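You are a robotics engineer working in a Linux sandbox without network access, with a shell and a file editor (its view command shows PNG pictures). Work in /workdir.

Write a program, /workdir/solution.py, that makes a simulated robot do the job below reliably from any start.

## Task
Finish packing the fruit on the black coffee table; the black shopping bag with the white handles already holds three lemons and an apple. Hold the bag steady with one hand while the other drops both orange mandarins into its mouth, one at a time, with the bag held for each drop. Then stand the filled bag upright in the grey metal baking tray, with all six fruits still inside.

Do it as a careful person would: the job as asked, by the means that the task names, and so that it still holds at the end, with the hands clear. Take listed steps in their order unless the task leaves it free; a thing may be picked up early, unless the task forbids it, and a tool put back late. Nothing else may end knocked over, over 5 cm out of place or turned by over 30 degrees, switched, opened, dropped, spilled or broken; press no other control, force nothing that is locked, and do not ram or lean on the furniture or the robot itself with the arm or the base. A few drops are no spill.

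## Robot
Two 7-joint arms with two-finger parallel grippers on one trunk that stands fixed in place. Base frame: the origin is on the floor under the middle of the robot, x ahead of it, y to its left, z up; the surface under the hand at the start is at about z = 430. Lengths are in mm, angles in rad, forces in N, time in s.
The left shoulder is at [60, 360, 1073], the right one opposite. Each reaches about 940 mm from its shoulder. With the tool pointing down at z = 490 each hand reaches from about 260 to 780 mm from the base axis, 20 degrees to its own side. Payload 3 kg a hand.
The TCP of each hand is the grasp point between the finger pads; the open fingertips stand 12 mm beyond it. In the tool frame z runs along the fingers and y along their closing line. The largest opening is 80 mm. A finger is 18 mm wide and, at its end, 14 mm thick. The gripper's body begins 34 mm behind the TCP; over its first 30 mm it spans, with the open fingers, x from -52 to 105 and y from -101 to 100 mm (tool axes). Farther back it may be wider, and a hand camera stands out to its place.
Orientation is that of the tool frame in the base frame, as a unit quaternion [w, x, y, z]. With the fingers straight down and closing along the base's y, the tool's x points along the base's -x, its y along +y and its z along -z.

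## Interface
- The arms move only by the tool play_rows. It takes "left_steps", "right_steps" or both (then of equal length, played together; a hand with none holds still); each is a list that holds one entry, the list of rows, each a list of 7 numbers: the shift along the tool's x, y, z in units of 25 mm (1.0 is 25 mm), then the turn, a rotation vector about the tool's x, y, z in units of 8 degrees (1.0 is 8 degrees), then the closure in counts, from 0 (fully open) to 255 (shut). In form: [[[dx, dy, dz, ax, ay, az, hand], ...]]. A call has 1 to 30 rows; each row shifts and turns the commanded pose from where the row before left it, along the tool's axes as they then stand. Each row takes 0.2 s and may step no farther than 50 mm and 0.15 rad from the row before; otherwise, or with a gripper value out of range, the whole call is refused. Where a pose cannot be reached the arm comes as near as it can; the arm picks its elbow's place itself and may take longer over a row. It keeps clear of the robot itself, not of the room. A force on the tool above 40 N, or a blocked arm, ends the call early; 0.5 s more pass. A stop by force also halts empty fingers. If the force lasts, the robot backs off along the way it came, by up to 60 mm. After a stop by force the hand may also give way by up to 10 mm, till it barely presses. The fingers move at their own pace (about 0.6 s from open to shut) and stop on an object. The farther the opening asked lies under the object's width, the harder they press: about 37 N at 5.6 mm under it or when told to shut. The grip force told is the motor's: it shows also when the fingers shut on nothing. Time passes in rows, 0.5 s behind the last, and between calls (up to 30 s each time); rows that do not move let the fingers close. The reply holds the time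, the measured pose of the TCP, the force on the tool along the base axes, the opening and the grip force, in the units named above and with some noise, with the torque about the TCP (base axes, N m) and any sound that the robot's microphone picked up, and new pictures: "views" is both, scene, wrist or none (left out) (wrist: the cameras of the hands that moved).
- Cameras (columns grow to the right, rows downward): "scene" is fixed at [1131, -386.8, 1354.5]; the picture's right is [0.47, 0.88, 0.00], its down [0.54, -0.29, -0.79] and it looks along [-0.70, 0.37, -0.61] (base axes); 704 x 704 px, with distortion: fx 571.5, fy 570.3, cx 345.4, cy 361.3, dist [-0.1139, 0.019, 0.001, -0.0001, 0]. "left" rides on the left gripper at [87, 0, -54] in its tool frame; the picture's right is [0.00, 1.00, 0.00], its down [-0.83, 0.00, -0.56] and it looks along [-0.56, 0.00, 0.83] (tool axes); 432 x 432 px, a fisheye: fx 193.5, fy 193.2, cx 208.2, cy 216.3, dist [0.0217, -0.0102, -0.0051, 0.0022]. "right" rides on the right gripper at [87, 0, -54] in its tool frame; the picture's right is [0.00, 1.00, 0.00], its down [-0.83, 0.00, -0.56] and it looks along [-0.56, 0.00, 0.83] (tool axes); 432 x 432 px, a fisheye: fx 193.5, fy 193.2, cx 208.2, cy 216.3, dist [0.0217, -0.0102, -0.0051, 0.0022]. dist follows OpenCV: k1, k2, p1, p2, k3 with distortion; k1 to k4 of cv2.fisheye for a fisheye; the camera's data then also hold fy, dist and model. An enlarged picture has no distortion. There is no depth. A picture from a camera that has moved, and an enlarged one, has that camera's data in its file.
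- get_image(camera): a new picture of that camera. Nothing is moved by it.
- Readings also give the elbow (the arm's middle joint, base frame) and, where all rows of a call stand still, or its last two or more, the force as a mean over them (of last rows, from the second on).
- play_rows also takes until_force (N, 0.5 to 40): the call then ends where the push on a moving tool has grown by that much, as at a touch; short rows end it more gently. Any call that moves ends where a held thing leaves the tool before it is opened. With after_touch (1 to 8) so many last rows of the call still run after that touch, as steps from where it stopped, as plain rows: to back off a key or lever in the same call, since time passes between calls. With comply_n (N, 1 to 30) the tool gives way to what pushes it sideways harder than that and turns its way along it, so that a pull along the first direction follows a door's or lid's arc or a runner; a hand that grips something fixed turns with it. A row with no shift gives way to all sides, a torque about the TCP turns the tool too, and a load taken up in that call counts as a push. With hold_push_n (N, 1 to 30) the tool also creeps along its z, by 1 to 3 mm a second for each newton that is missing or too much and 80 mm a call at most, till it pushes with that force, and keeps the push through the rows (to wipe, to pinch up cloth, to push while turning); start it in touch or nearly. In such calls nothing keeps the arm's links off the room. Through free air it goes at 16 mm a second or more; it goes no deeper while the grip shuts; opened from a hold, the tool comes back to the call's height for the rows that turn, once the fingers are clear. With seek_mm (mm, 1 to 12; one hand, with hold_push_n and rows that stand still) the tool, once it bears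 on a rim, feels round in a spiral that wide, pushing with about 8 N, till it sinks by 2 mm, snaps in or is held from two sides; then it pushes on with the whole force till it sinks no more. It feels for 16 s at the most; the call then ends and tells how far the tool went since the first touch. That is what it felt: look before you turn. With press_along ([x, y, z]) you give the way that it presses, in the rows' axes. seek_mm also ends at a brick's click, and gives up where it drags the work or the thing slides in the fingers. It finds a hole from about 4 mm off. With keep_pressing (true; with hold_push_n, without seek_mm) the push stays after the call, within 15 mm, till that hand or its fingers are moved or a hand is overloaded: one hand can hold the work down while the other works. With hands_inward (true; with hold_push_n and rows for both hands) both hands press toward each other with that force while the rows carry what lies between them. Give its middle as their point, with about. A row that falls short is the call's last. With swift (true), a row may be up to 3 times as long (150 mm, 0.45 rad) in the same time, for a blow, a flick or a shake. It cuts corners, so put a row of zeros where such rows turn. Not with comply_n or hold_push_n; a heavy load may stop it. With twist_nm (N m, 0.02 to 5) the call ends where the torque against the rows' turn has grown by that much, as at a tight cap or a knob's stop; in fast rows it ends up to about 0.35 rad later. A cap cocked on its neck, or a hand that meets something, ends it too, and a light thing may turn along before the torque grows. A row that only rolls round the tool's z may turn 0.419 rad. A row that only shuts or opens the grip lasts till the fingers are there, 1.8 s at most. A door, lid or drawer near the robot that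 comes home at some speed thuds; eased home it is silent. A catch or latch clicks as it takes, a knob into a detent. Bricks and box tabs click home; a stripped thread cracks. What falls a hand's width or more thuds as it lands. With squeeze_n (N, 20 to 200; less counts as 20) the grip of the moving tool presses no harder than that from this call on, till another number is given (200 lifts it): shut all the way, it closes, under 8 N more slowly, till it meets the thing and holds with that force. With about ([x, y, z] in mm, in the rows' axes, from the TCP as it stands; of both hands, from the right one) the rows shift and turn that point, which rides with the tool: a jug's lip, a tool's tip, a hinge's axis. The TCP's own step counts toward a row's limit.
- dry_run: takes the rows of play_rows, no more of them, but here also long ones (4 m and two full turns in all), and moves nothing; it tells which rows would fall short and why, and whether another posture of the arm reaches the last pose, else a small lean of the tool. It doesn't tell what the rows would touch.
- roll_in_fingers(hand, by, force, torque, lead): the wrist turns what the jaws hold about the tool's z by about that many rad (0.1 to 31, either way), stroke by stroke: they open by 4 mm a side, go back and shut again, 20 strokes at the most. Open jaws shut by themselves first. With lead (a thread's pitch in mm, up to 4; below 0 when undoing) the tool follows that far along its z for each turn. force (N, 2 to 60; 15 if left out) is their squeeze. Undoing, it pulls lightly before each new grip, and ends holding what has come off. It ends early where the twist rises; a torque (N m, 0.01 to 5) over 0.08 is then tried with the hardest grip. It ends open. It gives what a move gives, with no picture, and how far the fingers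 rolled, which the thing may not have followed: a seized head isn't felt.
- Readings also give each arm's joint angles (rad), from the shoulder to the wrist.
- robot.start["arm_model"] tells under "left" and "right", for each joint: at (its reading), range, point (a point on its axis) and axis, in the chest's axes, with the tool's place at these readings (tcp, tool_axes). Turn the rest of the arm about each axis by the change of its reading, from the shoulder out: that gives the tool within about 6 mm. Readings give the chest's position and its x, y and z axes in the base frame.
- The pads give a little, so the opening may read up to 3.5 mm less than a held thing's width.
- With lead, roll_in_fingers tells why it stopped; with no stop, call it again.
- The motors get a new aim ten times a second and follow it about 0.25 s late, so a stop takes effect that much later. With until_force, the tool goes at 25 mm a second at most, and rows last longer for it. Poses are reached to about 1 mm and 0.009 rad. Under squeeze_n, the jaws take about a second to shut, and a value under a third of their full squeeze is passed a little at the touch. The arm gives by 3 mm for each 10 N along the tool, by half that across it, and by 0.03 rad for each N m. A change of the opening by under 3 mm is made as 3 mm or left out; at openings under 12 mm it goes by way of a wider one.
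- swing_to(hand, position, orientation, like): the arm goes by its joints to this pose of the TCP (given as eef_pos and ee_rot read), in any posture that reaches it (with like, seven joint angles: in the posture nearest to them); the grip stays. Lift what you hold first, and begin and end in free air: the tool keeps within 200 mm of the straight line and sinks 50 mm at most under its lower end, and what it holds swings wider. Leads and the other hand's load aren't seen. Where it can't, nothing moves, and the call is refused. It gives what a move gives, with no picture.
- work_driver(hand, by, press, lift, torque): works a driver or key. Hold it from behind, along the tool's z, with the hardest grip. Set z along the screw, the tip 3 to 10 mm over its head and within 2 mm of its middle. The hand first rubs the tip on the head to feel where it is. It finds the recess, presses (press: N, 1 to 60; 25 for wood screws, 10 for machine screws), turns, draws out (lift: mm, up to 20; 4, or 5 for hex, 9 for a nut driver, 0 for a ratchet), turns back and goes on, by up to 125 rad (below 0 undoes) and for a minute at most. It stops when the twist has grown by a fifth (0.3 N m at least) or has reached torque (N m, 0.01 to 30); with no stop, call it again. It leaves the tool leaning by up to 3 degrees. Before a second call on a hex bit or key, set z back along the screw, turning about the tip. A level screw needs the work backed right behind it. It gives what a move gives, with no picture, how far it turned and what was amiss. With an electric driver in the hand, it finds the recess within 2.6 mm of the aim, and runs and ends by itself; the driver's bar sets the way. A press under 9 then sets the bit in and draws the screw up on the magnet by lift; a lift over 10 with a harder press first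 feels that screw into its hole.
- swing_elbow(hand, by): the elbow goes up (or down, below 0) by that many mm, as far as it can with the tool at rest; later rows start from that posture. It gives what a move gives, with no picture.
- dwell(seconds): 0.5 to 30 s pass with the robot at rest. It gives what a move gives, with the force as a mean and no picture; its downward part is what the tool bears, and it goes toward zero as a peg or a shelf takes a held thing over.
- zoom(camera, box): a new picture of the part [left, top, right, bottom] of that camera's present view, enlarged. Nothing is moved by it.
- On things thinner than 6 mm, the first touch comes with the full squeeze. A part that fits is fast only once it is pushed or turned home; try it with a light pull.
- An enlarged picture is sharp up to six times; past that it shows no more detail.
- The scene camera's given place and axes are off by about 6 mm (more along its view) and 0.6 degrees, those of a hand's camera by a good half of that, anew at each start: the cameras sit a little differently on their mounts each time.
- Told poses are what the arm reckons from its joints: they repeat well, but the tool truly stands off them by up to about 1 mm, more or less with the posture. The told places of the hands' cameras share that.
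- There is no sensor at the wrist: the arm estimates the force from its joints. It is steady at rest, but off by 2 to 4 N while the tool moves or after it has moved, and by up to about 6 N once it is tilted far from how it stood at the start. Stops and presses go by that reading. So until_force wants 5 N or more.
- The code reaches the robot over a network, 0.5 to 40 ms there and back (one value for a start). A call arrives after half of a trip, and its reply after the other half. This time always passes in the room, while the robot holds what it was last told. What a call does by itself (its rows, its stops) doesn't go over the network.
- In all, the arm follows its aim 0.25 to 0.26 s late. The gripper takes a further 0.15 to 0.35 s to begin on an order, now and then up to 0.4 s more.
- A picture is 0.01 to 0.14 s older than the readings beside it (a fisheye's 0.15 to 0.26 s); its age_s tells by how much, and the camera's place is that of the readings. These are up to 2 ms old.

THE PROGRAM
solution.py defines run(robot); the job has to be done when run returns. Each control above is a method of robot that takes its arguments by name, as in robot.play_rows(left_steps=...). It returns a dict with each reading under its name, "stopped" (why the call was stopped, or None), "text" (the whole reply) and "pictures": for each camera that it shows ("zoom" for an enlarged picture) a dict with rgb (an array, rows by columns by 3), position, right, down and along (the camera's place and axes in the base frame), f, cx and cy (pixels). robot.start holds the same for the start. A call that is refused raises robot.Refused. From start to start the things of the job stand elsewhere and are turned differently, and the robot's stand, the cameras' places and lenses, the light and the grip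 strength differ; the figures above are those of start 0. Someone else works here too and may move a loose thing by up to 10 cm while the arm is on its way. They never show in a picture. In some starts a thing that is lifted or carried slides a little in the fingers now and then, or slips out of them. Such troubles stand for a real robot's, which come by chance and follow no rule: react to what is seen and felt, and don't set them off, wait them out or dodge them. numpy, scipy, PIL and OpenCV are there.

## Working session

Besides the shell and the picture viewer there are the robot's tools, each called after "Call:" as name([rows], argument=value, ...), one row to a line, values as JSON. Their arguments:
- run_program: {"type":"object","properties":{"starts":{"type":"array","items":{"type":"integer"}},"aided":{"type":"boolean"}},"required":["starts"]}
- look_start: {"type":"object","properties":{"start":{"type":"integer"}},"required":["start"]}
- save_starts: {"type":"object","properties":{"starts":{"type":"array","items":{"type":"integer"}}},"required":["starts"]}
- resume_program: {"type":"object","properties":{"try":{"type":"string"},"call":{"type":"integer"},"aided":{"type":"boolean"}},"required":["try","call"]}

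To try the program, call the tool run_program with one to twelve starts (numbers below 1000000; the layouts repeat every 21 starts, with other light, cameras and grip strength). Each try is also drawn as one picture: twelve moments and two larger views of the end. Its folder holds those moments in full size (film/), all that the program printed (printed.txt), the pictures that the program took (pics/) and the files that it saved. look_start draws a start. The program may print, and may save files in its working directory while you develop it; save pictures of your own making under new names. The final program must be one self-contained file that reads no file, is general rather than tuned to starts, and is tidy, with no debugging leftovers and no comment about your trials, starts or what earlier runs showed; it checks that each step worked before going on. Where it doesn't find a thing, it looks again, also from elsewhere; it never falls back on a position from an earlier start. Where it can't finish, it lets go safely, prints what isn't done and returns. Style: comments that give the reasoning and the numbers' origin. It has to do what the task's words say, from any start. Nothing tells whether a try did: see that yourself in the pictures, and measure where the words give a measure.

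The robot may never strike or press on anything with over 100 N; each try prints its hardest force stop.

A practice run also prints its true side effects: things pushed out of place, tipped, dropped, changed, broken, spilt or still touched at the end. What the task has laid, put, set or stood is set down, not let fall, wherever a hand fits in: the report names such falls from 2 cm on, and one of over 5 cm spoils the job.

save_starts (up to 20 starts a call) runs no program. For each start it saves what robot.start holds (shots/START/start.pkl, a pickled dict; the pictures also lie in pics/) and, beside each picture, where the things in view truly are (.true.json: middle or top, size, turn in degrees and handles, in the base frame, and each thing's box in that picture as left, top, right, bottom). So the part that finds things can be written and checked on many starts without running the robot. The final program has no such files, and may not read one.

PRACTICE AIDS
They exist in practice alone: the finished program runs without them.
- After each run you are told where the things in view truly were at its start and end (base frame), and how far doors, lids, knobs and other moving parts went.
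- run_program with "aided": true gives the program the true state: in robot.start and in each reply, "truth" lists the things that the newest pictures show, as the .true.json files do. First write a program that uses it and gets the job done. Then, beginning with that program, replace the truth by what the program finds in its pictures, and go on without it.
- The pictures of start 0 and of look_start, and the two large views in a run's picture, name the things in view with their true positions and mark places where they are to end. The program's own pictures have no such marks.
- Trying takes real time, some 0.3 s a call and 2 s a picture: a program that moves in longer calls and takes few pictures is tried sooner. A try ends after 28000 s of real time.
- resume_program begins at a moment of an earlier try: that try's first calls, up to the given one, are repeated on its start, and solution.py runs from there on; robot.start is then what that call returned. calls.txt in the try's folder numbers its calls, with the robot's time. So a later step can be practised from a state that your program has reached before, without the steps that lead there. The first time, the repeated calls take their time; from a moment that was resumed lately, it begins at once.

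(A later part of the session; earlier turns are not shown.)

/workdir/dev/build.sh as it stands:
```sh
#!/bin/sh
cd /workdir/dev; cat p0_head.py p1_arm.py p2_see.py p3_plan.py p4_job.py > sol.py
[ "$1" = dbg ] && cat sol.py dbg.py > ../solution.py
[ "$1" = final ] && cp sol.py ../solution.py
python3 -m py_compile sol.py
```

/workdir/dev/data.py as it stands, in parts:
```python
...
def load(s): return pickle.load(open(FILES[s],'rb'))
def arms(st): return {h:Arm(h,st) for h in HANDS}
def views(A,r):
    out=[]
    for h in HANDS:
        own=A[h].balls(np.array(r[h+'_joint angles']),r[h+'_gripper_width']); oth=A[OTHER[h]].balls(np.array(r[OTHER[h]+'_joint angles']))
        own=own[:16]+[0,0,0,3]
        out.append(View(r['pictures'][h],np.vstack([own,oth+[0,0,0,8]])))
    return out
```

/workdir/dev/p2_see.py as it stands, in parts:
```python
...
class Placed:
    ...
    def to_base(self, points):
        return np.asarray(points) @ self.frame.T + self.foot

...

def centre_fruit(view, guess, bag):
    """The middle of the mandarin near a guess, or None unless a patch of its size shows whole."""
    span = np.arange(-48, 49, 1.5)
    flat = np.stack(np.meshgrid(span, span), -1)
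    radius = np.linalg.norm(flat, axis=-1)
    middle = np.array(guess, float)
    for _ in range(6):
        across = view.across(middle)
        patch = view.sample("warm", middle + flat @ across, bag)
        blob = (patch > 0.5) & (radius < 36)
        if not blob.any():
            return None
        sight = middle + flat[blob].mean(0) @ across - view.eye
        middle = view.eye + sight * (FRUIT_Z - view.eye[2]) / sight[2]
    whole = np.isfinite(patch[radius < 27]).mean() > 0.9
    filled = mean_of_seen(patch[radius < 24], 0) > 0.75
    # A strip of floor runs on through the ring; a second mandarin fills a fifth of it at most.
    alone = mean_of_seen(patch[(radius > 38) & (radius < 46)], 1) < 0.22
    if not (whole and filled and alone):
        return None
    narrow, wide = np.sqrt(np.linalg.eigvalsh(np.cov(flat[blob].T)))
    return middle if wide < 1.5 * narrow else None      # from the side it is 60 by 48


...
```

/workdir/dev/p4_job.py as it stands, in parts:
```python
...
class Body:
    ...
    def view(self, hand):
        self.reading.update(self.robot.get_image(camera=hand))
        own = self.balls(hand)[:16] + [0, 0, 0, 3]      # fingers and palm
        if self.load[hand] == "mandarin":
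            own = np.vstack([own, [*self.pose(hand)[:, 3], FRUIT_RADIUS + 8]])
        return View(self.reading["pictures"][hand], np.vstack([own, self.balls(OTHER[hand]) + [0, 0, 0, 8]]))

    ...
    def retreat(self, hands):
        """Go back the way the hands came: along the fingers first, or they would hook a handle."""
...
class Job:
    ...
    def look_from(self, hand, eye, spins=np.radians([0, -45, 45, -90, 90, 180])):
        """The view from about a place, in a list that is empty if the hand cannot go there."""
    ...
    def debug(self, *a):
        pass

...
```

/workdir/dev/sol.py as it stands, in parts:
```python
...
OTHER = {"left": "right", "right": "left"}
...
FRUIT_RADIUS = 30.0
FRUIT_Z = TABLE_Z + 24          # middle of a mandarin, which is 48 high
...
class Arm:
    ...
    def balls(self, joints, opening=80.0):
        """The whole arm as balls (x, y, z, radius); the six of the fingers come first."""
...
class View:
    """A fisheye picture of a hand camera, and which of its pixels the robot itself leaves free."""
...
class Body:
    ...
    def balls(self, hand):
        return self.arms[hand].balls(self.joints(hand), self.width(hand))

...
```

```bash
cd /workdir/dev; cat p4_job.py; cat dbg.py
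```

```text
# ---------------------------------------------------------------- moving

SQUEEZE = 20            # the least there is; it carries either load and neither dents nor crumples
TOUCH = 9               # the force reading wanders by up to 4 while the arm moves
# Openings that mean a thing is held: its thickness, less what the pads give.
HELD_WIDTH = {"mandarin": (42, 68), "bag": (8, 22)}


class Setback(Exception):
    """A step did not work out; the job is taken up again from a fresh look."""


class Body:
    """The robot's controls, in poses instead of rows."""

    def __init__(self, robot):
        self.robot = robot
        self.reading = dict(robot.start)
        self.arms = {hand: Arm(hand, robot.start) for hand in HANDS}
        self.load = dict.fromkeys(HANDS)
        self.way_back = {hand: [] for hand in HANDS}

    def pose(self, hand):
        w, *xyz = self.reading[hand + "_ee_rot"]
        return make_poses(self.reading[hand + "_eef_pos"], Rotation.from_quat([*xyz, w]).as_matrix())

    def joints(self, hand):
        return np.array(self.reading[hand + "_joint angles"], float)

    def width(self, hand):
        return self.reading[hand + "_gripper_width"]

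    def balls(self, hand):
        return self.arms[hand].balls(self.joints(hand), self.width(hand))

    def holding(self, load):
        return [hand for hand in HANDS if self.load[hand] == load]

    def view(self, hand):
        self.reading.update(self.robot.get_image(camera=hand))
        own = self.balls(hand)[:16] + [0, 0, 0, 3]      # fingers and palm
        if self.load[hand] == "mandarin":
            own = np.vstack([own, [*self.pose(hand)[:, 3], FRUIT_RADIUS + 8]])
        return View(self.reading["pictures"][hand], np.vstack([own, self.balls(OTHER[hand]) + [0, 0, 0, 8]]))

    def rows(self, hand, steps):
        rows, before = [], self.pose(hand)
        for step in steps:
            shift = before[:, :3].T @ (step[:, 3] - before[:, 3])
            twist = rotation_vector(before[:, :3].T @ step[:, :3])
            rows.append([*map(float, shift / 25), *map(float, np.degrees(twist) / 8), 255 * bool(self.load[hand])])
            before = step
        return [rows]

    def follow(self, paths, length=35, angle=0.12, **options):
        """Move hands together through poses, by so many mm and rad a row. Gives why it stopped, if it did."""
        hands = list(paths)
        steps = subdivide(np.array([[self.pose(hand), *paths[hand]] for hand in hands]), length, angle)
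        for part in np.array_split(steps, -(-steps.shape[1] // 30), axis=1):
            rows = {hand + "_steps": self.rows(hand, own) for hand, own in zip(hands, part)}
            self.reading.update(self.robot.play_rows(**rows, **options))
            if self.reading["stopped"]:
                return self.reading["stopped"]
        return None

    def move(self, paths, length=35, angle=0.12, **options):
        """Follow paths and make sure that the hands arrived with what they held."""
        stopped = self.follow(paths, length, angle, **options)
        self.check_grips()
        if stopped:
            raise Setback(stopped)
        for hand, path in paths.items():
            if np.linalg.norm(self.pose(hand)[:, 3] - path[-1][:, 3]) > 6:
                raise Setback(f"the {hand} hand fell short")

    def enter(self, hand, plan):
        """Swing to the top of a planned path and go down to its first stop."""
        top, first = plan.path[:2]
        *xyz, w = Rotation.from_matrix(top[:, :3]).as_quat().tolist()
        self.reading.update(self.robot.swing_to(hand=hand, position=top[:, 3].tolist(), orientation=[w, *xyz],
                                                like=plan.top.tolist()))
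        self.check_grips()
        if self.reading["stopped"]:
            raise Setback(self.reading["stopped"])
        if top[2, 3] > first[2, 3]:
            self.way_back[hand] = [top]
            self.move({hand: [first]})

    def approach(self, grips):
        """Bring hands from their hover poses to grips, slowly enough to stop at a touch."""
        for hand, grip in grips.items():
            self.way_back[hand] = list(descents(backed_off(grip, HOVER))[::-1])
        self.move({hand: [backed_off(grip, HOVER * 0.7)] for hand, grip in grips.items()}, 20)
        self.move({hand: [grip] for hand, grip in grips.items()}, 5, until_force=TOUCH)

    def retreat(self, hands):
        """Go back the way the hands came: along the fingers first, or they would hook a handle."""
        paths = {hand: self.way_back[hand] for hand in hands if self.way_back[hand]}
        if len({len(path) for path in paths.values()}) > 1:
            for hand in paths:
                self.retreat([hand])
        elif paths:
            stopped = self.follow(paths, 25)
            if not stopped:
                self.way_back.update({hand: [] for hand in paths})
            self.check_grips()
            if stopped:
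                raise Setback(stopped)

    def set_grip(self, hands, load):
        """Shut hands on a load, or open them with None."""
        self.load.update(dict.fromkeys(hands, load))
        rows = {hand + "_steps": [[[0] * 6 + [255 * bool(load)]] * 4] for hand in hands}
        self.reading.update(self.robot.play_rows(**rows, squeeze_n=SQUEEZE))

    def lost(self):
        """The hands that are shut without their load between the fingers."""
        return [hand for hand, load in self.load.items()
                if load and not HELD_WIDTH[load][0] < self.width(hand) < HELD_WIDTH[load][1]]

    def check_grips(self):
        for hand in self.lost():
            raise Setback(f"the {hand} hand does not hold the {self.load[hand]}")


# ---------------------------------------------------------------- the job

class Job:
    def __init__(self, robot):
        self.body = Body(robot)
        self.room = Room()
        self.way_round = 0.0        # evidence so far that room.bag is the right way round
        self.dropper = None
        self.packed = 0
        self.lifted = False

    def room_for(self, hand):
        return self.room._replace(other_arm=self.body.balls(OTHER[hand]))

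    def plan(self, planner, hand, *arguments):
        return planner(self.body.arms[hand], self.body.joints(hand), self.room_for(hand), *arguments)

    def act(self, planner, hand, *arguments):
        """Plan an action and go to its first stop. Gives its last pose."""
        plan = self.plan(planner, hand, *arguments)
        if plan is None:
            raise Setback(f"the {hand} arm has no free way")
        self.body.enter(hand, plan)
        return plan.path[-1]

    # ---- looking

    def look_from(self, hand, eye, spins=np.radians([0, -45, 45, -90, 90, 180])):
        """The view from about a place, in a list that is empty if the hand cannot go there."""
        plan = self.plan(plan_look, hand, np.array(eye, float), spins)
        if plan is None:
            return []
        self.body.enter(hand, plan)
        view = self.body.view(hand)
        self.body.retreat([hand])
        return [view]

    def park(self, hand):
        """Go to the place high over the hand's own side, which overlooks the table."""
        plan = self.plan(plan_look, hand, np.array([520, 290 * SIDE[hand], 1100.0]), [0.0])
        if plan and np.abs(plan.top - self.body.joints(hand)).max() > 0.1:
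            self.body.enter(hand, plan)

    def note_bag(self, bag, views):
        """Take over a sighting of the bag, keeping count of which way round it stands."""
        if self.room.bag and np.cos(bag.yaw - self.room.bag.yaw) < 0:
            bag = other_way_round(bag)
        self.way_round += rim_evidence(views, bag) - rim_evidence(views, other_way_round(bag))
        if self.way_round < 0:
            bag, self.way_round = other_way_round(bag), -self.way_round
        if bag.lean < 0.01:
            # Standing upright, its height is that of its ground, which is known better than it is seen.
            in_tray = self.room.tray and self.room.tray.outside(bag.foot, TRAY_HALF - BAG_HALF) < 0
            bag = Placed([*bag.foot[:2], TABLE_Z + TRAY_FLOOR * bool(in_tray), bag.yaw, 0, 0])
        self.room = self.room._replace(bag=bag)

    def interpret(self, views):
        """Find all the things in some views. Gives what is missing, or None."""
        if not self.body.holding("bag"):
            bag = find_bag(views)
            if bag is None:
                return "the bag"
            self.note_bag(bag, views)
        bag, table, clutter = self.room.bag, self.room.table, self.room.clutter
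        tray = find_tray(views, bag)
        if tray is None and self.room.tray is None:
            return "the tray"
        if table is None:
            table = find_table(views, bag)
            clutter = find_clutter(views, table, bag, tray)
        self.room = Room(table, bag, tray or self.room.tray, clutter, find_mandarins(views, table, bag))
        loose = len(self.room.mandarins) + len(self.body.holding("mandarin"))
        return "a mandarin" if loose + self.packed < 2 else None

    def survey(self):
        """Look over the table from both sides, and from further places while something is missing."""
        free = [hand for hand in HANDS if self.body.load[hand] != "bag"]
        for hand in free:
            self.park(hand)
        views = [self.body.view(hand) for hand in free]
        missing = self.interpret(views)
        # Between them these places see the table on all sides of the bag, wherever it stands.
        for x, y in ((620, 0), (380, 0), (700, 250), (700, -250), (330, 450), (330, -450), (620, 500), (620, -500)):
            if not missing:
                return
            hand = max(free, key=lambda hand: SIDE[hand] * (y or -self.bag_side()))
            views += self.look_from(hand, [x, y, 1000])
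            self.park(hand)
            missing = self.interpret(views)
        if missing:
            raise Setback(f"cannot find {missing}")

    def bag_side(self):
        return np.sign(self.room.bag.foot[1]) if self.room.bag else 1

    def see_bag(self, hands, views=()):
        """Look at the handles from near by. Gives the views; the bag must still be about where it was."""
        views = [*views, *(self.body.view(hand) for hand in hands)]
        fit = fit_bag(views, self.room.bag)
        top = [0, 0, BAR_HEIGHT]
        if not good(fit, 6) or np.linalg.norm((fit.placed.to_base(top) - self.room.bag.to_base(top))[:2]) > 20:
            raise Setback("the bag is no longer where it was")
        self.note_bag(fit.placed, views)
        return views

    # ---- mandarins

    def pick(self, hand, mandarin):
        grip = self.act(plan_pick, hand, mandarin)
        for limit in (25, 9):       # from the hover pose, and again with the fingers around it
            seen = centre_fruit(self.body.view(hand), mandarin, self.room.bag)
            if seen is None or np.linalg.norm(seen - mandarin) > limit:
                raise Setback("the mandarin is no longer where it was")
            if limit == 25:
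                grip, mandarin = moved(grip, seen - mandarin), seen
                self.body.approach({hand: grip})
        self.body.set_grip([hand], "mandarin")
        self.body.check_grips()
        self.room = self.room.without(mandarin)
        self.body.retreat([hand])

    def put_down(self, hand):
        """Set the held mandarin on a free place of the table that the other hand reaches as well."""
        room, arms = self.room, self.body.arms
        places = level(FRUIT_Z - TABLE_Z)[::8, ::8].reshape(-1, 3)
        space = np.min([-room.table.outside(places, TABLE_HALF), room.bag.outside(places, BAG_HALF) - 20,
                        room.tray.outside(places, TRAY_HALF), room.clutter_distance(places) - 40,
                        *(np.linalg.norm(places - other, axis=1) - 50 for other in room.mandarins)], 0)
        reach = np.max([np.linalg.norm((places - arm.shoulder)[:, :2], axis=1) for arm in arms.values()], 0)
        cost = crowding(space, 35, 90) + crowding(-reach, -670, -590)
        for index in np.argsort(cost)[:min(np.isfinite(cost).sum(), 12)]:
            # Held at the tilt that it was picked with, it comes to lie on its flat side and stays.
            plan = self.plan(plan_pick, hand, places[index], self.body.pose(hand)[2, :3])
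            if plan and self.can_pack(OTHER[hand], places[index]):
                break
        else:
            raise Setback("there is no free place for the mandarin")
        self.body.enter(hand, plan)
        self.body.way_back[hand] = list(plan.path[-2::-1])
        self.body.move({hand: [moved(plan.path[-1], [0, 0, 15])]}, 20)
        self.body.follow({hand: [moved(plan.path[-1], [0, 0, -2])]}, 1.5, until_force=6)
        self.body.set_grip([hand], None)
        self.room = room._replace(mandarins=[*room.mandarins, places[index]])
        self.body.retreat([hand])

    def can_pack(self, hand, mandarin):
        """Whether a hand can pick a mandarin while the other one holds the bag."""
        arms, holder = self.body.arms, OTHER[hand]
        joints = self.body.joints(holder)
        if self.body.load[holder] != "bag":
            hold = plan_hold(arms[holder], joints, self.room)
            if hold is None:
                return False
            joints = hold.bottom
        room = self.room._replace(other_arm=arms[holder].balls(joints))
        return plan_pick(arms[hand], self.body.joints(hand), room, mandarin) is not None

    def bring_within_reach(self):
        """Let the holding hand first move any mandarin that the dropping hand cannot get at."""
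        holder = OTHER[self.dropper]
        for mandarin in self.room.mandarins:
            if not self.can_pack(self.dropper, mandarin):
                self.release()
                self.park(self.dropper)
                self.pick(holder, mandarin)
                self.put_down(holder)

    def drop(self, hand):
        self.act(plan_drop, hand, 1 if self.packed else -1)
        self.body.check_grips()
        self.body.set_grip([hand], None)
        self.packed += 1
        self.body.retreat([hand])

    def pack(self):
        if self.dropper is None:
            self.dropper = "right" if self.bag_side() > 0 else "left"
        dropper, holder = self.dropper, OTHER[self.dropper]
        if self.body.load[holder] == "mandarin":
            self.put_down(holder)
        self.bring_within_reach()
        while self.room.mandarins or self.body.load[dropper]:
            if not self.body.load[holder]:
                self.grasp_bag({holder: self.act(plan_hold, holder)})
            if not self.body.load[dropper]:
                shoulder = self.body.arms[dropper].shoulder
                self.pick(dropper, max(self.room.mandarins, key=lambda place: np.linalg.norm(place - shoulder)))
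            self.drop(dropper)
        self.release()

    # ---- the bag

    def grasp_bag(self, grips):
        """From the hover poses: aim anew, go in, look once more, and shut."""
        planned_for = self.room.bag
        views = self.see_bag(grips)
        seen = self.room.bag
        if np.cos(seen.yaw - planned_for.yaw) < 0:
            raise Setback("the bag stands the other way round")
        self.body.approach({hand: carried(grip, planned_for, [seen])[0] for hand, grip in grips.items()})
        self.see_bag(grips)
        if np.linalg.norm(self.room.bag.foot - seen.foot) > 9:
            raise Setback("the bag has moved")
        # Shutting centres the handles between the fingers, so the bag ends where they aimed.
        self.room = self.room._replace(bag=seen)
        self.body.set_grip(list(grips), "bag")
        self.body.check_grips()

    def release(self):
        hands = self.body.holding("bag")
        if hands:
            self.body.set_grip(hands, None)
            self.body.retreat(hands)

    def measure_tray(self):
        """Fit the tray from near by, with the camera turned both ways so that its errors cancel."""
        tray = self.room.tray
        hand = "left" if tray.foot[1] > self.room.bag.foot[1] else "right"
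        views = []
        for spin in (0, np.pi):
            views += self.look_from(hand, [*tray.foot[:2], TABLE_Z + 350], [wrap(tray.yaw, np.pi) + spin])
        self.park(hand)
        fit = fit_tray(views, tray, self.room.bag) if views else None
        tray = fit.placed if fit and good(fit, 20) else find_tray(views, self.room.bag) if views else tray
        if tray is None:
            raise Setback("cannot find the tray")
        self.room = self.room._replace(tray=tray)

    def carry_to(self, places):
        """Move the bag with both hands through some places, slowly enough that the fruit lies still."""
        bag, grips = self.held
        self.body.move({hand: carried(grip, bag, places) for hand, grip in grips.items()}, 16, 0.04)
        self.room = self.room._replace(bag=places[-1])

    def set_down(self, depth):
        """Lower the bag till it stands, open, and draw the hands back."""
        hands = [hand for hand in self.body.holding("bag") if hand not in self.body.lost()]
        if hands:
            self.body.follow({hand: [moved(self.body.pose(hand), [0, 0, -depth])] for hand in hands},
                             1.5, until_force=7)
        self.lifted = False
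        for hand in self.body.holding("bag"):
            self.body.way_back[hand] = list(descents(backed_off(self.body.pose(hand), HOVER))[::-1])
        self.release()

    def carry(self, goal):
        carry = plan_carry(self.body.arms, {hand: self.body.joints(hand) for hand in HANDS}, self.room, goal)
        if carry is None:
            raise Setback("the arms cannot carry the bag there")
        for hand in sorted(HANDS, key=lambda hand: -SIDE[hand] * self.bag_side()):
            self.body.enter(hand, carry.plans[hand])
        self.grasp_bag({hand: plan.path[-1] for hand, plan in carry.plans.items()})
        self.held = self.room.bag, {hand: self.body.pose(hand) for hand in HANDS}
        _, way = plan_way(self.room, self.room.bag, carry.end)
        self.lifted = True
        self.carry_to(way[:1])
        for part in (way[1:4], way[4:7], way[7:]):
            self.carry_to(part)
            self.debug("carry", [self.body.view(hand) for hand in HANDS])
        self.set_down(way[-1].foot[2] - goal.foot[2] + 1)
        self.room = self.room._replace(bag=carry.end)

    def stand_in_tray(self):
        self.measure_tray()
        tray = self.room.tray
        self.carry(Placed([*tray.foot[:2], TABLE_Z + TRAY_FLOOR, tray.yaw, 0, 0]))
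        self.debug("end", [self.body.view(hand) for hand in HANDS])
        for hand in HANDS:
            self.park(hand)

    def debug(self, *a):
        pass

    def recover(self):
        """Bring the hands back up after a setback; a good grip on a standing bag or a fruit is kept."""
        if self.lifted:
            self.set_down(self.room.bag.foot[2] - TABLE_Z + 1)
        if len(self.body.holding("bag")) == 2:
            self.release()
        if self.body.lost():
            self.body.set_grip(self.body.lost(), None)
        self.body.retreat([hand for hand in HANDS if self.body.load[hand] != "bag"])


def run(robot):
    job = Job(robot)
    for _ in range(3):
        try:
            job.recover()
            job.survey()
            job.pack()
            job.stand_in_tray()
            print("Done.")
            return
        except (Setback, robot.Refused) as setback:
            print("Setback:", setback)


# ---- dev wrapper
import pickle, time as _time, traceback, inspect
_run = run
class _Proxy:
    def __init__(s, robot):
        s.r = robot; s.start = robot.start; s.Refused = robot.Refused; s.f = open('log.txt', 'w'); s.n = 0; s.last = dict(robot.start)
        s.views = []; s.job = None
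    def log(s, *a):
        s.f.write(' '.join(str(x) for x in a) + '\n'); s.f.flush()
    def __getattr__(s, name):
        fn = getattr(s.r, name)
        def call(**kw):
            st = [f.function for f in inspect.stack(0)[1:9]]
            who = '<'.join(x for x in st if x not in ('follow', 'move', '_run', 'run', '<genexpr>', '<module>', 'w', 'call'))[:44]
            s.n += 1
            try: r = fn(**kw)
            except Exception as e:
                s.log(s.n, name, who, 'REFUSED', e); raise
            s.last.update(r)
            hands = [h for h in HANDS if h + '_steps' in kw or kw.get('hand') == h]
            o = ''
            for h in hands:
                o += ' | %s %s w%.1f F%s' % (h[0], np.round(r[h + '_eef_pos']).astype(int).tolist(), r[h + '_gripper_width'], np.round(r[h + '_wrist_force']).astype(int).tolist())
                if name == 'swing_to': o += ' dq%.2f dp%.1f' % (np.abs(np.array(kw['like']) - r[h + '_joint angles']).max(), np.linalg.norm(np.array(kw['position']) - r[h + '_eef_pos']))
                if name == 'swing_to' or 'until_force' in kw: o += ' q' + str(np.round(r[h + '_joint angles'], 2).tolist())
            if 'heard' in r.get('text', ''): o += ' ' + r['text'][r['text'].index('heard'):][:30].split('\n')[0]
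            if name == 'get_image':
                o += ' ' + kw['camera']
                for t in r.get('truth', []):
                    if t['name'] in ('shopping bag', 'baking sheet', 'mandarin'): o += ' %s%s' % (t['name'][0], [int(v) for v in t['centre']] + [int(t['yaw']), int(t['tilt'])])
                s.views.append((s.n, who, dict(s.last, pictures={kw['camera']: r['pictures'][kw['camera']]}), dict(s.job.body.load) if s.job else None, s.job.room._replace(clutter=None) if s.job else None))
            s.log(s.n, 't%.0f' % s.last['clock'], name[:5], who, o, 'STOP ' + r['stopped'] if r.get('stopped') else '')
            return r
        return call
def _p(x):
    return None if x is None else [round(float(v), 1) for v in (*x.foot, np.degrees(x.yaw), np.degrees(x.lean))]
def run(robot):
    P = _Proxy(robot); g = globals(); t0 = _time.process_time()
    init = Job.__init__
    def ini(self, r): init(self, r); P.job = self
    Job.__init__ = ini
    def wrapf(name, show):
        f = g[name]
        def w(*a, **k):
            r = f(*a, **k); P.log('    ', name, show(r, a)); return r
        g[name] = w
    wrapf('fit_bag', lambda r, a: (_p(r.placed), round(float(r.share), 2), int(r.visible)) if r.share > .6 else '-')
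    wrapf('fit_tray', lambda r, a: (_p(r.placed), round(float(r.share), 2), int(r.visible)) if r.share > .6 else '-')
    wrapf('find_mandarins', lambda r, a: [np.round(m[:2]).tolist() for m in r])
    wrapf('centre_fruit', lambda r, a: None if r is None else np.round(r[:2], 1).tolist())
    for n in ('plan_pick', 'plan_drop', 'plan_hold'): wrapf(n, lambda r, a: r and (round(float(r.cost), 1), np.round(r.bottom, 2).tolist()))
    wrapf('plan_carry', lambda r, a: r and (round(float(r.cost), 1), _p(r.end), [np.round(p.bottom, 2).tolist() for p in r.plans.values()]))
    for n in ('count_fruit',):
        if n in g: wrapf(n, lambda r, a: r)
    S = Setback.__init__
    def si(self, *a): S(self, *a); P.log('SETBACK', *a)
    Setback.__init__ = si
    try: _run(P)
    except Exception:
        P.log(traceback.format_exc()); print(traceback.format_exc()[-600:])
    P.log('cpu %.0f' % (_time.process_time() - t0))
    pickle.dump([(n, who, {k: v for k, v in r.items() if k not in ('arm_model', 'text')}, load, room and [x.pose if x else None for x in room[:3]]) for n, who, r, load, room in P.views], open('views.pkl', 'wb'))
```

```bash
cd /workdir; sed -n 1,80p runs/011_start0/log.txt | cut -c1-260; ls runs/011_start0 runs/011_start0/pics | head -60; cat dev/data.py
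```

```text
1 t2 swing enter<park<survey<_run_code<_run_module_as_m  | l [565, 290, 1008] w80.0 F[0, 0, -1] dq0.02 dp0.4 q[0.07, 0.3, 0.05, 1.8, 0.05, 1.6, 0.11] 
2 t3 swing enter<park<survey<_run_code<_run_module_as_m  | r [565, -290, 1008] w80.0 F[1, -1, -1] dq0.03 dp0.5 q[0.11, 0.29, 0.0, 1.81, 0.06, 1.59, 0.1] 
3 t3 get_i view<survey<_run_code<_run_module_as_main  left s[371, 180, 619, 0, 0] m[464, -14, 454, 3, 0] m[289, -79, 454, -33, 0] b[581, -319, 439, 81, 0] 
4 t3 get_i view<survey<_run_code<_run_module_as_main  right s[371, 180, 619, 0, 0] m[464, -14, 454, 3, 0] m[289, -79, 454, -33, 0] b[581, -319, 439, 81, 0] 
     fit_bag ([372.4, 177.5, 433.5, -0.5, 0.0], 1.0, 24)
     fit_bag ([371.8, 177.6, 433.8, -0.3, 0.0], 1.0, 24)
     fit_bag ([595.4, 229.6, 431.2, -85.6, 0.0], 0.79, 24)
     fit_bag ([372.4, 177.6, 433.8, -0.5, 0.0], 1.0, 24)
     fit_tray ([582.7, -313.2, 430.5, -8.9, 0.0], 0.75, 40)
     fit_tray -
     fit_tray -
     fit_tray -
5 t7 swing enter<look_from<survey<_run_code<_run_module  | r [651, -31, 930] w80.0 F[-1, -1, 0] dq0.02 dp0.8 q[0.14, 0.7, 0.32, 1.46, 0.33, 1.24, 1.05] 
6 t7 play_ enter<look_from<survey  | r [652, -32, 909] w80.0 F[0, -1, 0] 
7 t7 get_i view<look_from<survey<_run_code<_run_module_  right s[371, 180, 619, 0, 0] m[464, -14, 454, 3, 0] m[289, -79, 454, -33, 0] b[581, -319, 439, 81, 0] 
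8 t8 play_ retreat<look_from<survey<_run_code  | r [652, -32, 929] w80.0 F[0, 0, 0] 
9 t10 swing enter<park<survey<_run_code<_run_module_as_m  | r [565, -290, 1008] w80.0 F[-1, 1, -1] dq0.02 dp0.3 q[0.07, 0.29, 0.04, 1.8, 0.05, 1.6, 0.1] 
     fit_bag ([372.5, 180.2, 436.3, 1.0, 0.0], 1.0, 24)
     fit_bag ([372.8, 180.2, 436.1, 0.9, 0.0], 0.88, 24)
     fit_bag ([372.9, 180.2, 436.2, 1.0, 0.0], 0.96, 24)
     fit_bag -
     fit_tray ([583.6, -313.0, 430.6, -9.2, 0.0], 0.8, 40)
     fit_tray -
     fit_tray -
     fit_tray -
     centre_fruit None
     centre_fruit [288.6, -72.6]
     centre_fruit [466.2, -5.1]
     centre_fruit [292.4, -74.9]
     centre_fruit [467.0, -9.4]
     centre_fruit None
     centre_fruit None
     find_mandarins [[467.0, -9.0], [292.0, -75.0]]
     plan_hold (1.9, [0.05, 0.19, -0.08, 2.71, 0.97, 0.77, -0.96])
     plan_pick (1.2, [0.4, 1.49, 0.24, 1.66, -0.04, -0.15, -1.02])
     plan_hold (1.9, [0.05, 0.19, -0.08, 2.71, 0.97, 0.77, -0.96])
     plan_pick (1.2, [0.38, 1.38, 0.26, 2.01, 0.03, 0.09, 0.66])
     plan_hold (1.9, [0.05, 0.19, -0.08, 2.71, 0.97, 0.77, -0.96])
10 t15 swing enter<act<pack<_run_code<_run_module_as_main  | l [399, 362, 930] w80.0 F[2, 0, -3] dq0.01 dp0.9 q[-0.03, -0.17, -0.22, 2.67, 0.56, 1.09, -0.67] 
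11 t16 play_ enter<act<pack  | l [397, 361, 880] w80.0 F[3, -1, 0] 
12 t16 get_i view<see_bag<grasp_bag<pack  left s[371, 180, 619, 0, 0] m[464, -14, 454, 3, 0] m[289, -79, 454, -33, 0] b[581, -319, 439, 81, 0] 
     fit_bag ([369.8, 178.3, 432.1, -0.2, 0.0], 1.0, 24)
13 t17 play_ approach<grasp_bag<pack  | l [394, 343, 854] w80.0 F[3, 2, -1] 
14 t20 play_ approach<grasp_bag<pack  | l [378, 303, 800] w80.0 F[2, 0, -2] q[0.07, 0.19, -0.09, 2.71, 0.96, 0.78, -0.97] 
15 t20 get_i view<see_bag<grasp_bag<pack  left s[371, 180, 619, 0, 0] m[464, -14, 454, 3, 0] m[289, -79, 454, -33, 0] b[581, -319, 439, 81, 0] 
     fit_bag ([369.5, 177.8, 430.2, -0.2, 0.0], 0.87, 23)
16 t25 play_ set_grip<grasp_bag<pack<_run_code<_run_modul  | l [378, 304, 799] w13.7 F[2, 2, -2] 
     plan_pick (1.2, [0.31, 1.49, 0.3, 1.57, -0.19, 0.19, -1.76])
17 t28 swing enter<act<pick<pack<_run_code  | r [485, -30, 930] w80.0 F[1, -2, 0] dq0.01 dp0.6 q[-0.16, 0.26, 0.77, 2.22, 0.14, 0.77, -1.81] 
18 t31 play_ enter<act<pick<pack  | r [486, -30, 553] w80.0 F[-1, 0, 0] 
19 t31 get_i view<pick<pack<_run_code<_run_module_as_main  right s[371, 178, 620, 0, 0] m[464, -14, 454, 3, 0] m[289, -79, 454, -33, 0] b[581, -319, 439, 81, 0] 
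     centre_fruit [463.9, -14.0]
20 t32 play_ approach<pick<pack  | r [478, -28, 525] w80.0 F[0, -1, 2] 
21 t35 play_ approach<pick<pack  | r [464, -15, 457] w80.0 F[0, -1, 2] q[0.3, 1.48, 0.3, 1.6, -0.21, 0.18, -1.75] 
22 t35 get_i view<pick<pack<_run_code<_run_module_as_main  right s[371, 178, 620, 0, 0] m[464, -14, 454, 3, 0] m[289, -79, 454, -33, 0] b[581, -319, 439, 81, 0] 
     centre_fruit None
SETBACK the mandarin is no longer where it was
23 t40 play_ retreat<recover<_run_code<_run_module_as_mai  | r [480, -36, 929] w80.0 F[0, -2, -1] 
24 t44 swing enter<park<survey<_run_code<_run_module_as_m  | r [565, -290, 1008] w80.0 F[-1, 0, 0] dq0.05 dp0.5 q[0.04, 0.29, 0.08, 1.8, 0.04, 1.6, 0.12] 
25 t44 get_i view<survey<_run_code<_run_module_as_main  right s[371, 178, 620, 0, 0] m[464, -14, 454, 3, 0] m[289, -79, 454, -33, 0] b[581, -319, 439, 81, 0] 
     fit_tray ([583.7, -312.3, 430.5, -9.1, 0.0], 0.62, 40)
     fit_tray -
     fit_tray -
     fit_tray -
     centre_fruit [288.9, -72.5]
     centre_fruit [466.8, -5.2]
     find_mandarins [[467.0, -5.0], [289.0, -73.0]]
     plan_pick (1.4, [0.18, 1.55, 0.41, 1.53, -0.16, 0.28, -1.91])
     plan_pick (1.3, [0.39, 1.38, 0.27, 2.01, 0.02, 0.09, 0.67])
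     plan_pick (1.4, [0.18, 1.55, 0.41, 1.53, -0.16, 0.28, -1.91])
26 t48 swing enter<act<pick<pack<_run_code  | r [494, -35, 930] w80.0 F[-1, -1, 0] dq0.01 dp0.7 q[-0.37, 0.36, 0.93, 2.19, 0.17, 0.82, -1.88] 
27 t51 play_ enter<act<pick<pack  | r [494, -37, 548] w80.0 F[0, 0, 1] 
28 t51 get_i view<pick<pack<_run_code<_run_module_as_main  right s[371, 178, 620, 0, 0] m[464, -14, 454, 3, 0] m[289, -79, 454, -33, 0] b[581, -319, 439, 81, 0] 
     centre_fruit [466.2, -16.4]
29 t52 play_ approach<pick<pack  | r [486, -37, 522] w80.0 F[0, 0, 0] 
30 t56 play_ approach<pick<pack  | r [466, -18, 457] w80.0 F[-1, 0, 1] q[0.14, 1.54, 0.41, 1.56, -0.22, 0.27, -1.89] 
31 t56 get_i view<pick<pack<_run_code<_run_module_as_main  right s[371, 178, 620, 0, 0] m[464, -14, 454, 3, 0] m[289, -79, 454, -33, 0] b[581, -319, 439, 81, 0] 
     centre_fruit None
SETBACK the mandarin is no longer where it was
32 t60 play_ retreat<recover<_run_code<_run_module_as_mai  | r [492, -46, 930] w80.0 F[-1, 0, -1] 
runs/011_start0:
calls.txt
film
film.png
log.txt
pics
printed.txt
solution.py
views.pkl

runs/011_start0/pics:
000_left.json
000_left.png
000_right.json
000_right.png
000_scene.json
000_scene.png
003_left.json
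003_left.png
004_right.json
004_right.png
008_right.json
008_right.png
014_left.json
014_left.png
018_left.json
018_left.png
023_right.json
023_right.png
027_right.json
027_right.png
031_right.json
031_right.png
035_right.json
035_right.png
038_right.json
038_right.png
042_right.json
042_right.png
046_right.json
046_right.png
import pickle,glob,numpy as np,cv2
import sol
from sol import *
np.set_printoptions(precision=1,suppress=True,linewidth=200)
FILES={int(f.split('start')[1].split('/')[0]):f for f in glob.glob('/workdir/runs/00[79]_start*/data.pkl')}
def load(s): return pickle.load(open(FILES[s],'rb'))
def arms(st): return {h:Arm(h,st) for h in HANDS}
def views(A,r):
    out=[]
    for h in HANDS:
        own=A[h].balls(np.array(r[h+'_joint angles']),r[h+'_gripper_width']); oth=A[OTHER[h]].balls(np.array(r[OTHER[h]+'_joint angles']))
        own=own[:16]+[0,0,0,3]
        out.append(View(r['pictures'][h],np.vstack([own,oth+[0,0,0,8]])))
    return out
```

View /workdir/runs/011_start0/pics/023_right.png

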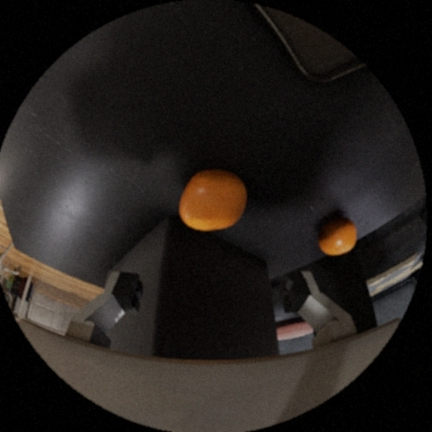

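```bash
cd /workdir/dev; cat > tv.py <<'EOF'
from data import *
import sys
def runviews(d):
    st=load(0)['start']
    V=pickle.load(open(f'/workdir/runs/{d}/views.pkl','rb'))
    A=arms(st); out={}
    for n,who,r,ld,room in V:
        h=list(r['pictures'])[0]
        own=A[h].balls(np.array(r[h+'_joint angles']),r[h+'_gripper_width'])[:16]+[0,0,0,3]
        if ld and ld[h]=='mandarin': own=np.vstack([own,[*r[h+'_eef_pos'],FRUIT_RADIUS+8]])
        oth=A[OTHER[h]].balls(np.array(r[OTHER[h]+'_joint angles']),r[OTHER[h]+'_gripper_width'])+[0,0,0,8]
        out[n]=(View(r['pictures'][h],np.vstack([own,oth])),who,r,ld,room)
    return out
if __name__=='__main__':
    V=runviews(sys.argv[1]); ims=[]
    for n in map(int,sys.argv[2:]):
        v,who,r,ld,room=V[n]; im=list(r['pictures'].values())[0]['rgb'][...,::-1].copy()
        im[v.free==0]=(im[v.free==0]*0.6+[80,0,0]).clip(0,255); ims.append(im)
    while len(ims)%3 and len(ims)>3: ims.append(ims[0]*0)
    cv2.imwrite('v.png',np.vstack([np.hstack(ims[i:i+3]) for i in range(0,len(ims),3)]))
EOF
python3 -c "
from data import *
print(load(0).keys())"; python3 tv.py 011_start0 19 22 15
```

```text
dict_keys(['start', 'survey', 'near', 'T', 'hb'])
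```

View /workdir/dev/v.png

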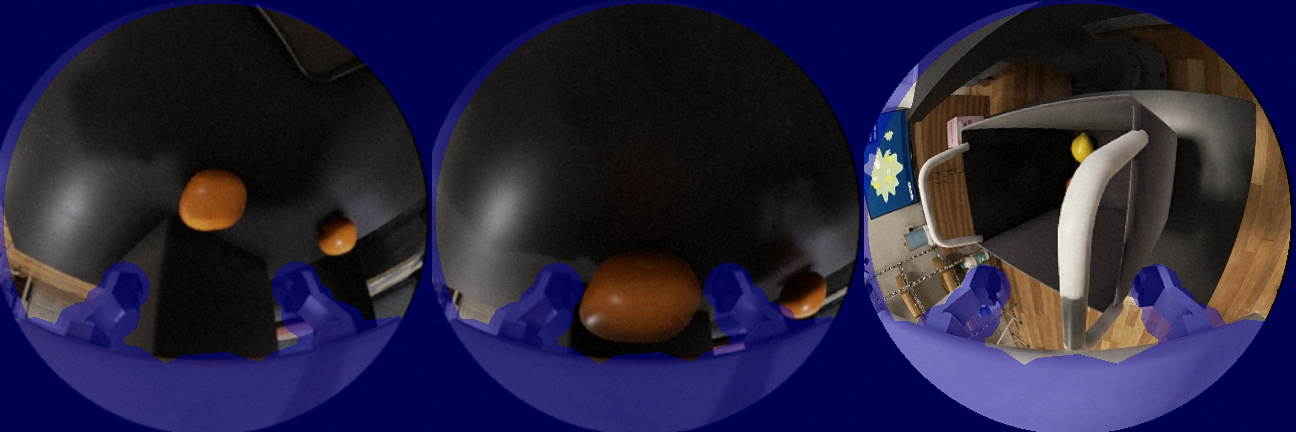

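```bash
cd /workdir/dev; python3 - <<'EOF'
import re
s=open('p2_see.py').read()
s=s.replace('''def centre_fruit(view, guess, bag):''','''def centre_fruit(view, guess, bag=None):''')
s=s.replace('''        sight = middle + flat[blob].mean(0) @ across - view.eye
        middle = view.eye + sight * (FRUIT_Z - view.eye[2]) / sight[2]
''','''        # On the line of sight, its height says where it lies; on a flat one, the guess does.
        sight = middle + flat[blob].mean(0) @ across - view.eye
        trust = np.array([1, 1, 30])
        middle = view.eye + sight * ((trust * sight) @ (middle - view.eye)) / ((trust * sight) @ sight)
        middle[2] = FRUIT_Z
''')
open('p2_see.py','w').write(s)
s=open('p4_job.py').read()
s=s.replace("centre_fruit(self.body.view(hand), mandarin, self.room.bag)","centre_fruit(self.body.view(hand), mandarin)")
s=s.replace('''        self.packed += 1
        self.body.retreat([hand])
''','''        self.packed += 1
        self.debug("drop", [self.body.view(hand)])
        self.body.retreat([hand])
        self.debug("dropped", self.look_from(hand, self.room.bag.to_base([0, 0, 480])))
''')
open('p4_job.py','w').write(s)
s=open('dbg.py').read()
s=s.replace("'_run', 'run',","'_run', 'run', '_run_code', '_run_module_as_main', '<listcomp>',")
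open('dbg.py','w').write(s)
EOF
./build.sh dbg; cat > t7.py <<'EOF'
from tv import *
V=runviews('011_start0')
for n in (19,22,28,31):
    print(n,centre_fruit(V[n][0],[464,-14,454]),centre_fruit(V[n][0],[474,-14,454]),centre_fruit(V[n][0],[464,-2,454]))
EOF
python3 t7.py
```

```text
19 [462.7  -8.8 454. ] [462.7  -8.9 454. ] [462.8  -8.8 454. ]
22 [457.5  -7.  454. ] [457.5  -7.1 454. ] [457.5  -7.1 454. ]
28 [462.9  -7.6 454. ] [462.9  -7.6 454. ] [462.9  -7.6 454. ]
31 [451.7  -1.7 454. ] [452.  -2. 454.] [450.7  -0.7 454. ]
```

```bash
cd /workdir/dev; python3 - <<'EOF'
s=open('p2_see.py').read()
s=s.replace('''        # On the line of sight, its height says where it lies; on a flat one, the guess does.
        sight = middle + flat[blob].mean(0) @ across - view.eye
        trust = np.array([1, 1, 30])
        middle = view.eye + sight * ((trust * sight) @ (middle - view.eye)) / ((trust * sight) @ sight)
        middle[2] = FRUIT_Z
''','''        # On a steep line of sight its known height says how far away it is; on a flat one, the guess.
        sight = middle + flat[blob].mean(0) @ across - view.eye
        weighted = sight * [1, 1, 5]
        middle = view.eye + sight * (weighted @ (guess - view.eye)) / (weighted @ sight)
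''')
s=s.replace("    return middle if wide < 1.5 * narrow else None      # from the side it is 60 by 48","    return np.array([*middle[:2], FRUIT_Z]) if wide < 1.5 * narrow else None    # from the side, 60 by 48")
open('p2_see.py','w').write(s)
s=open('p4_job.py').read()
s=s.replace("for limit in (25, 9): ","for limit in (25, 13):")
open('p4_job.py','w').write(s)
EOF
./build.sh dbg; python3 t7.py; cat tsee.py
```

```text
19 [463.2  -9.4 454. ] [464.  -10.2 454. ] [462.2  -8.3 454. ]
22 [462.2 -11.7 454. ] [465.4 -15.3 454. ] [457.9  -7.3 454. ]
28 [464.   -8.7 454. ] [465.2 -10.  454. ] [462.3  -7.2 454. ]
31 [463.  -12.9 454. ] [467.1 -17.6 454. ] [457.2  -6.8 454. ]
from data import *
import time,warnings,sys
ims=[]
for s in sorted(FILES):
    d=load(s); A=arms(d['start']); T=d['T']; tb=T['shopping bag'][0]; tt=T['baking sheet'][0]; tm=np.array([t['centre'] for t in T['mandarin']])
    for k in('survey','near'):
        t=time.time(); V=views(A,d[k]); b=find_bag(V)
        o=f'{s} {k[0]} '
        if b is None: print(o,'NO BAG'); continue
        if abs(wrap(b.yaw-np.radians(tb['yaw'])))>1: b=other_way_round(b)
        e=rim_evidence(V,b)-rim_evidence(V,other_way_round(b))
        o+=f"bag {b.foot-[*tb['centre'][:2],430]} {np.degrees(wrap(b.yaw-np.radians(tb['yaw']))):.1f} {np.degrees(b.lean):.0f} e{e:.1f}"
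        tr=find_tray(V,b)
        if tr is None: o+=f' NO TRAY'; tr=Placed([*tt['centre'],np.radians(tt['yaw']+90),0,0])
        else: o+=f" | tray {tr.foot[:2]-tt['centre'][:2]} {np.degrees(wrap(tr.yaw+np.pi/2-np.radians(tt['yaw']),np.pi)):.1f}"
        ta=find_table(V,b); o+=f" | tab {ta.foot[:2]} {np.degrees(ta.yaw):.0f}"
        m=find_mandarins(V,ta,b); o+=' | m '+' '.join('%.0f'%np.linalg.norm(tm-x,axis=1).min() for x in m)
        c=find_clutter(V,ta,b,tr); n,lab,st,ce=cv2.connectedComponentsWithStats((c==0).astype(np.uint8))
        o+=' | c '+' '.join('(%d,%d %dx%d)'%(120+4*ce[i][1],-720+4*ce[i][0],st[i][3]*4,st[i][2]*4) for i in range(1,n))
        print(o,'%.1f'%(time.time()-t))
```

Call:
run_program(starts=[0], aided=true)

```text
start 0: the program ran to its end; ended at 165 s after 94 calls; force stops 0; side effects: none; picture: runs/012_start0/film.png
truly, at the start (base frame, mm): shopping bag middle [371.0, 180.0, 619.0], turned 0.0 degrees; mandarin middle [464.0, -14.0, 454.0], turned 3.0 degrees; mandarin middle [289.0, -79.0, 454.0], turned -33.0 degrees; baking sheet middle [581.0, -319.0, 439.0], turned 81.0 degrees
truly, at the end (base frame, mm): shopping bag middle [580.0, -319.0, 623.0], turned -9.0 degrees; mandarin middle [537.0, -319.0, 462.0], turned -99.0 degrees; mandarin middle [579.0, -281.0, 466.0], turned 160.0 degrees; baking sheet middle [581.0, -319.0, 439.0], turned 81.0 degrees
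Done.
```

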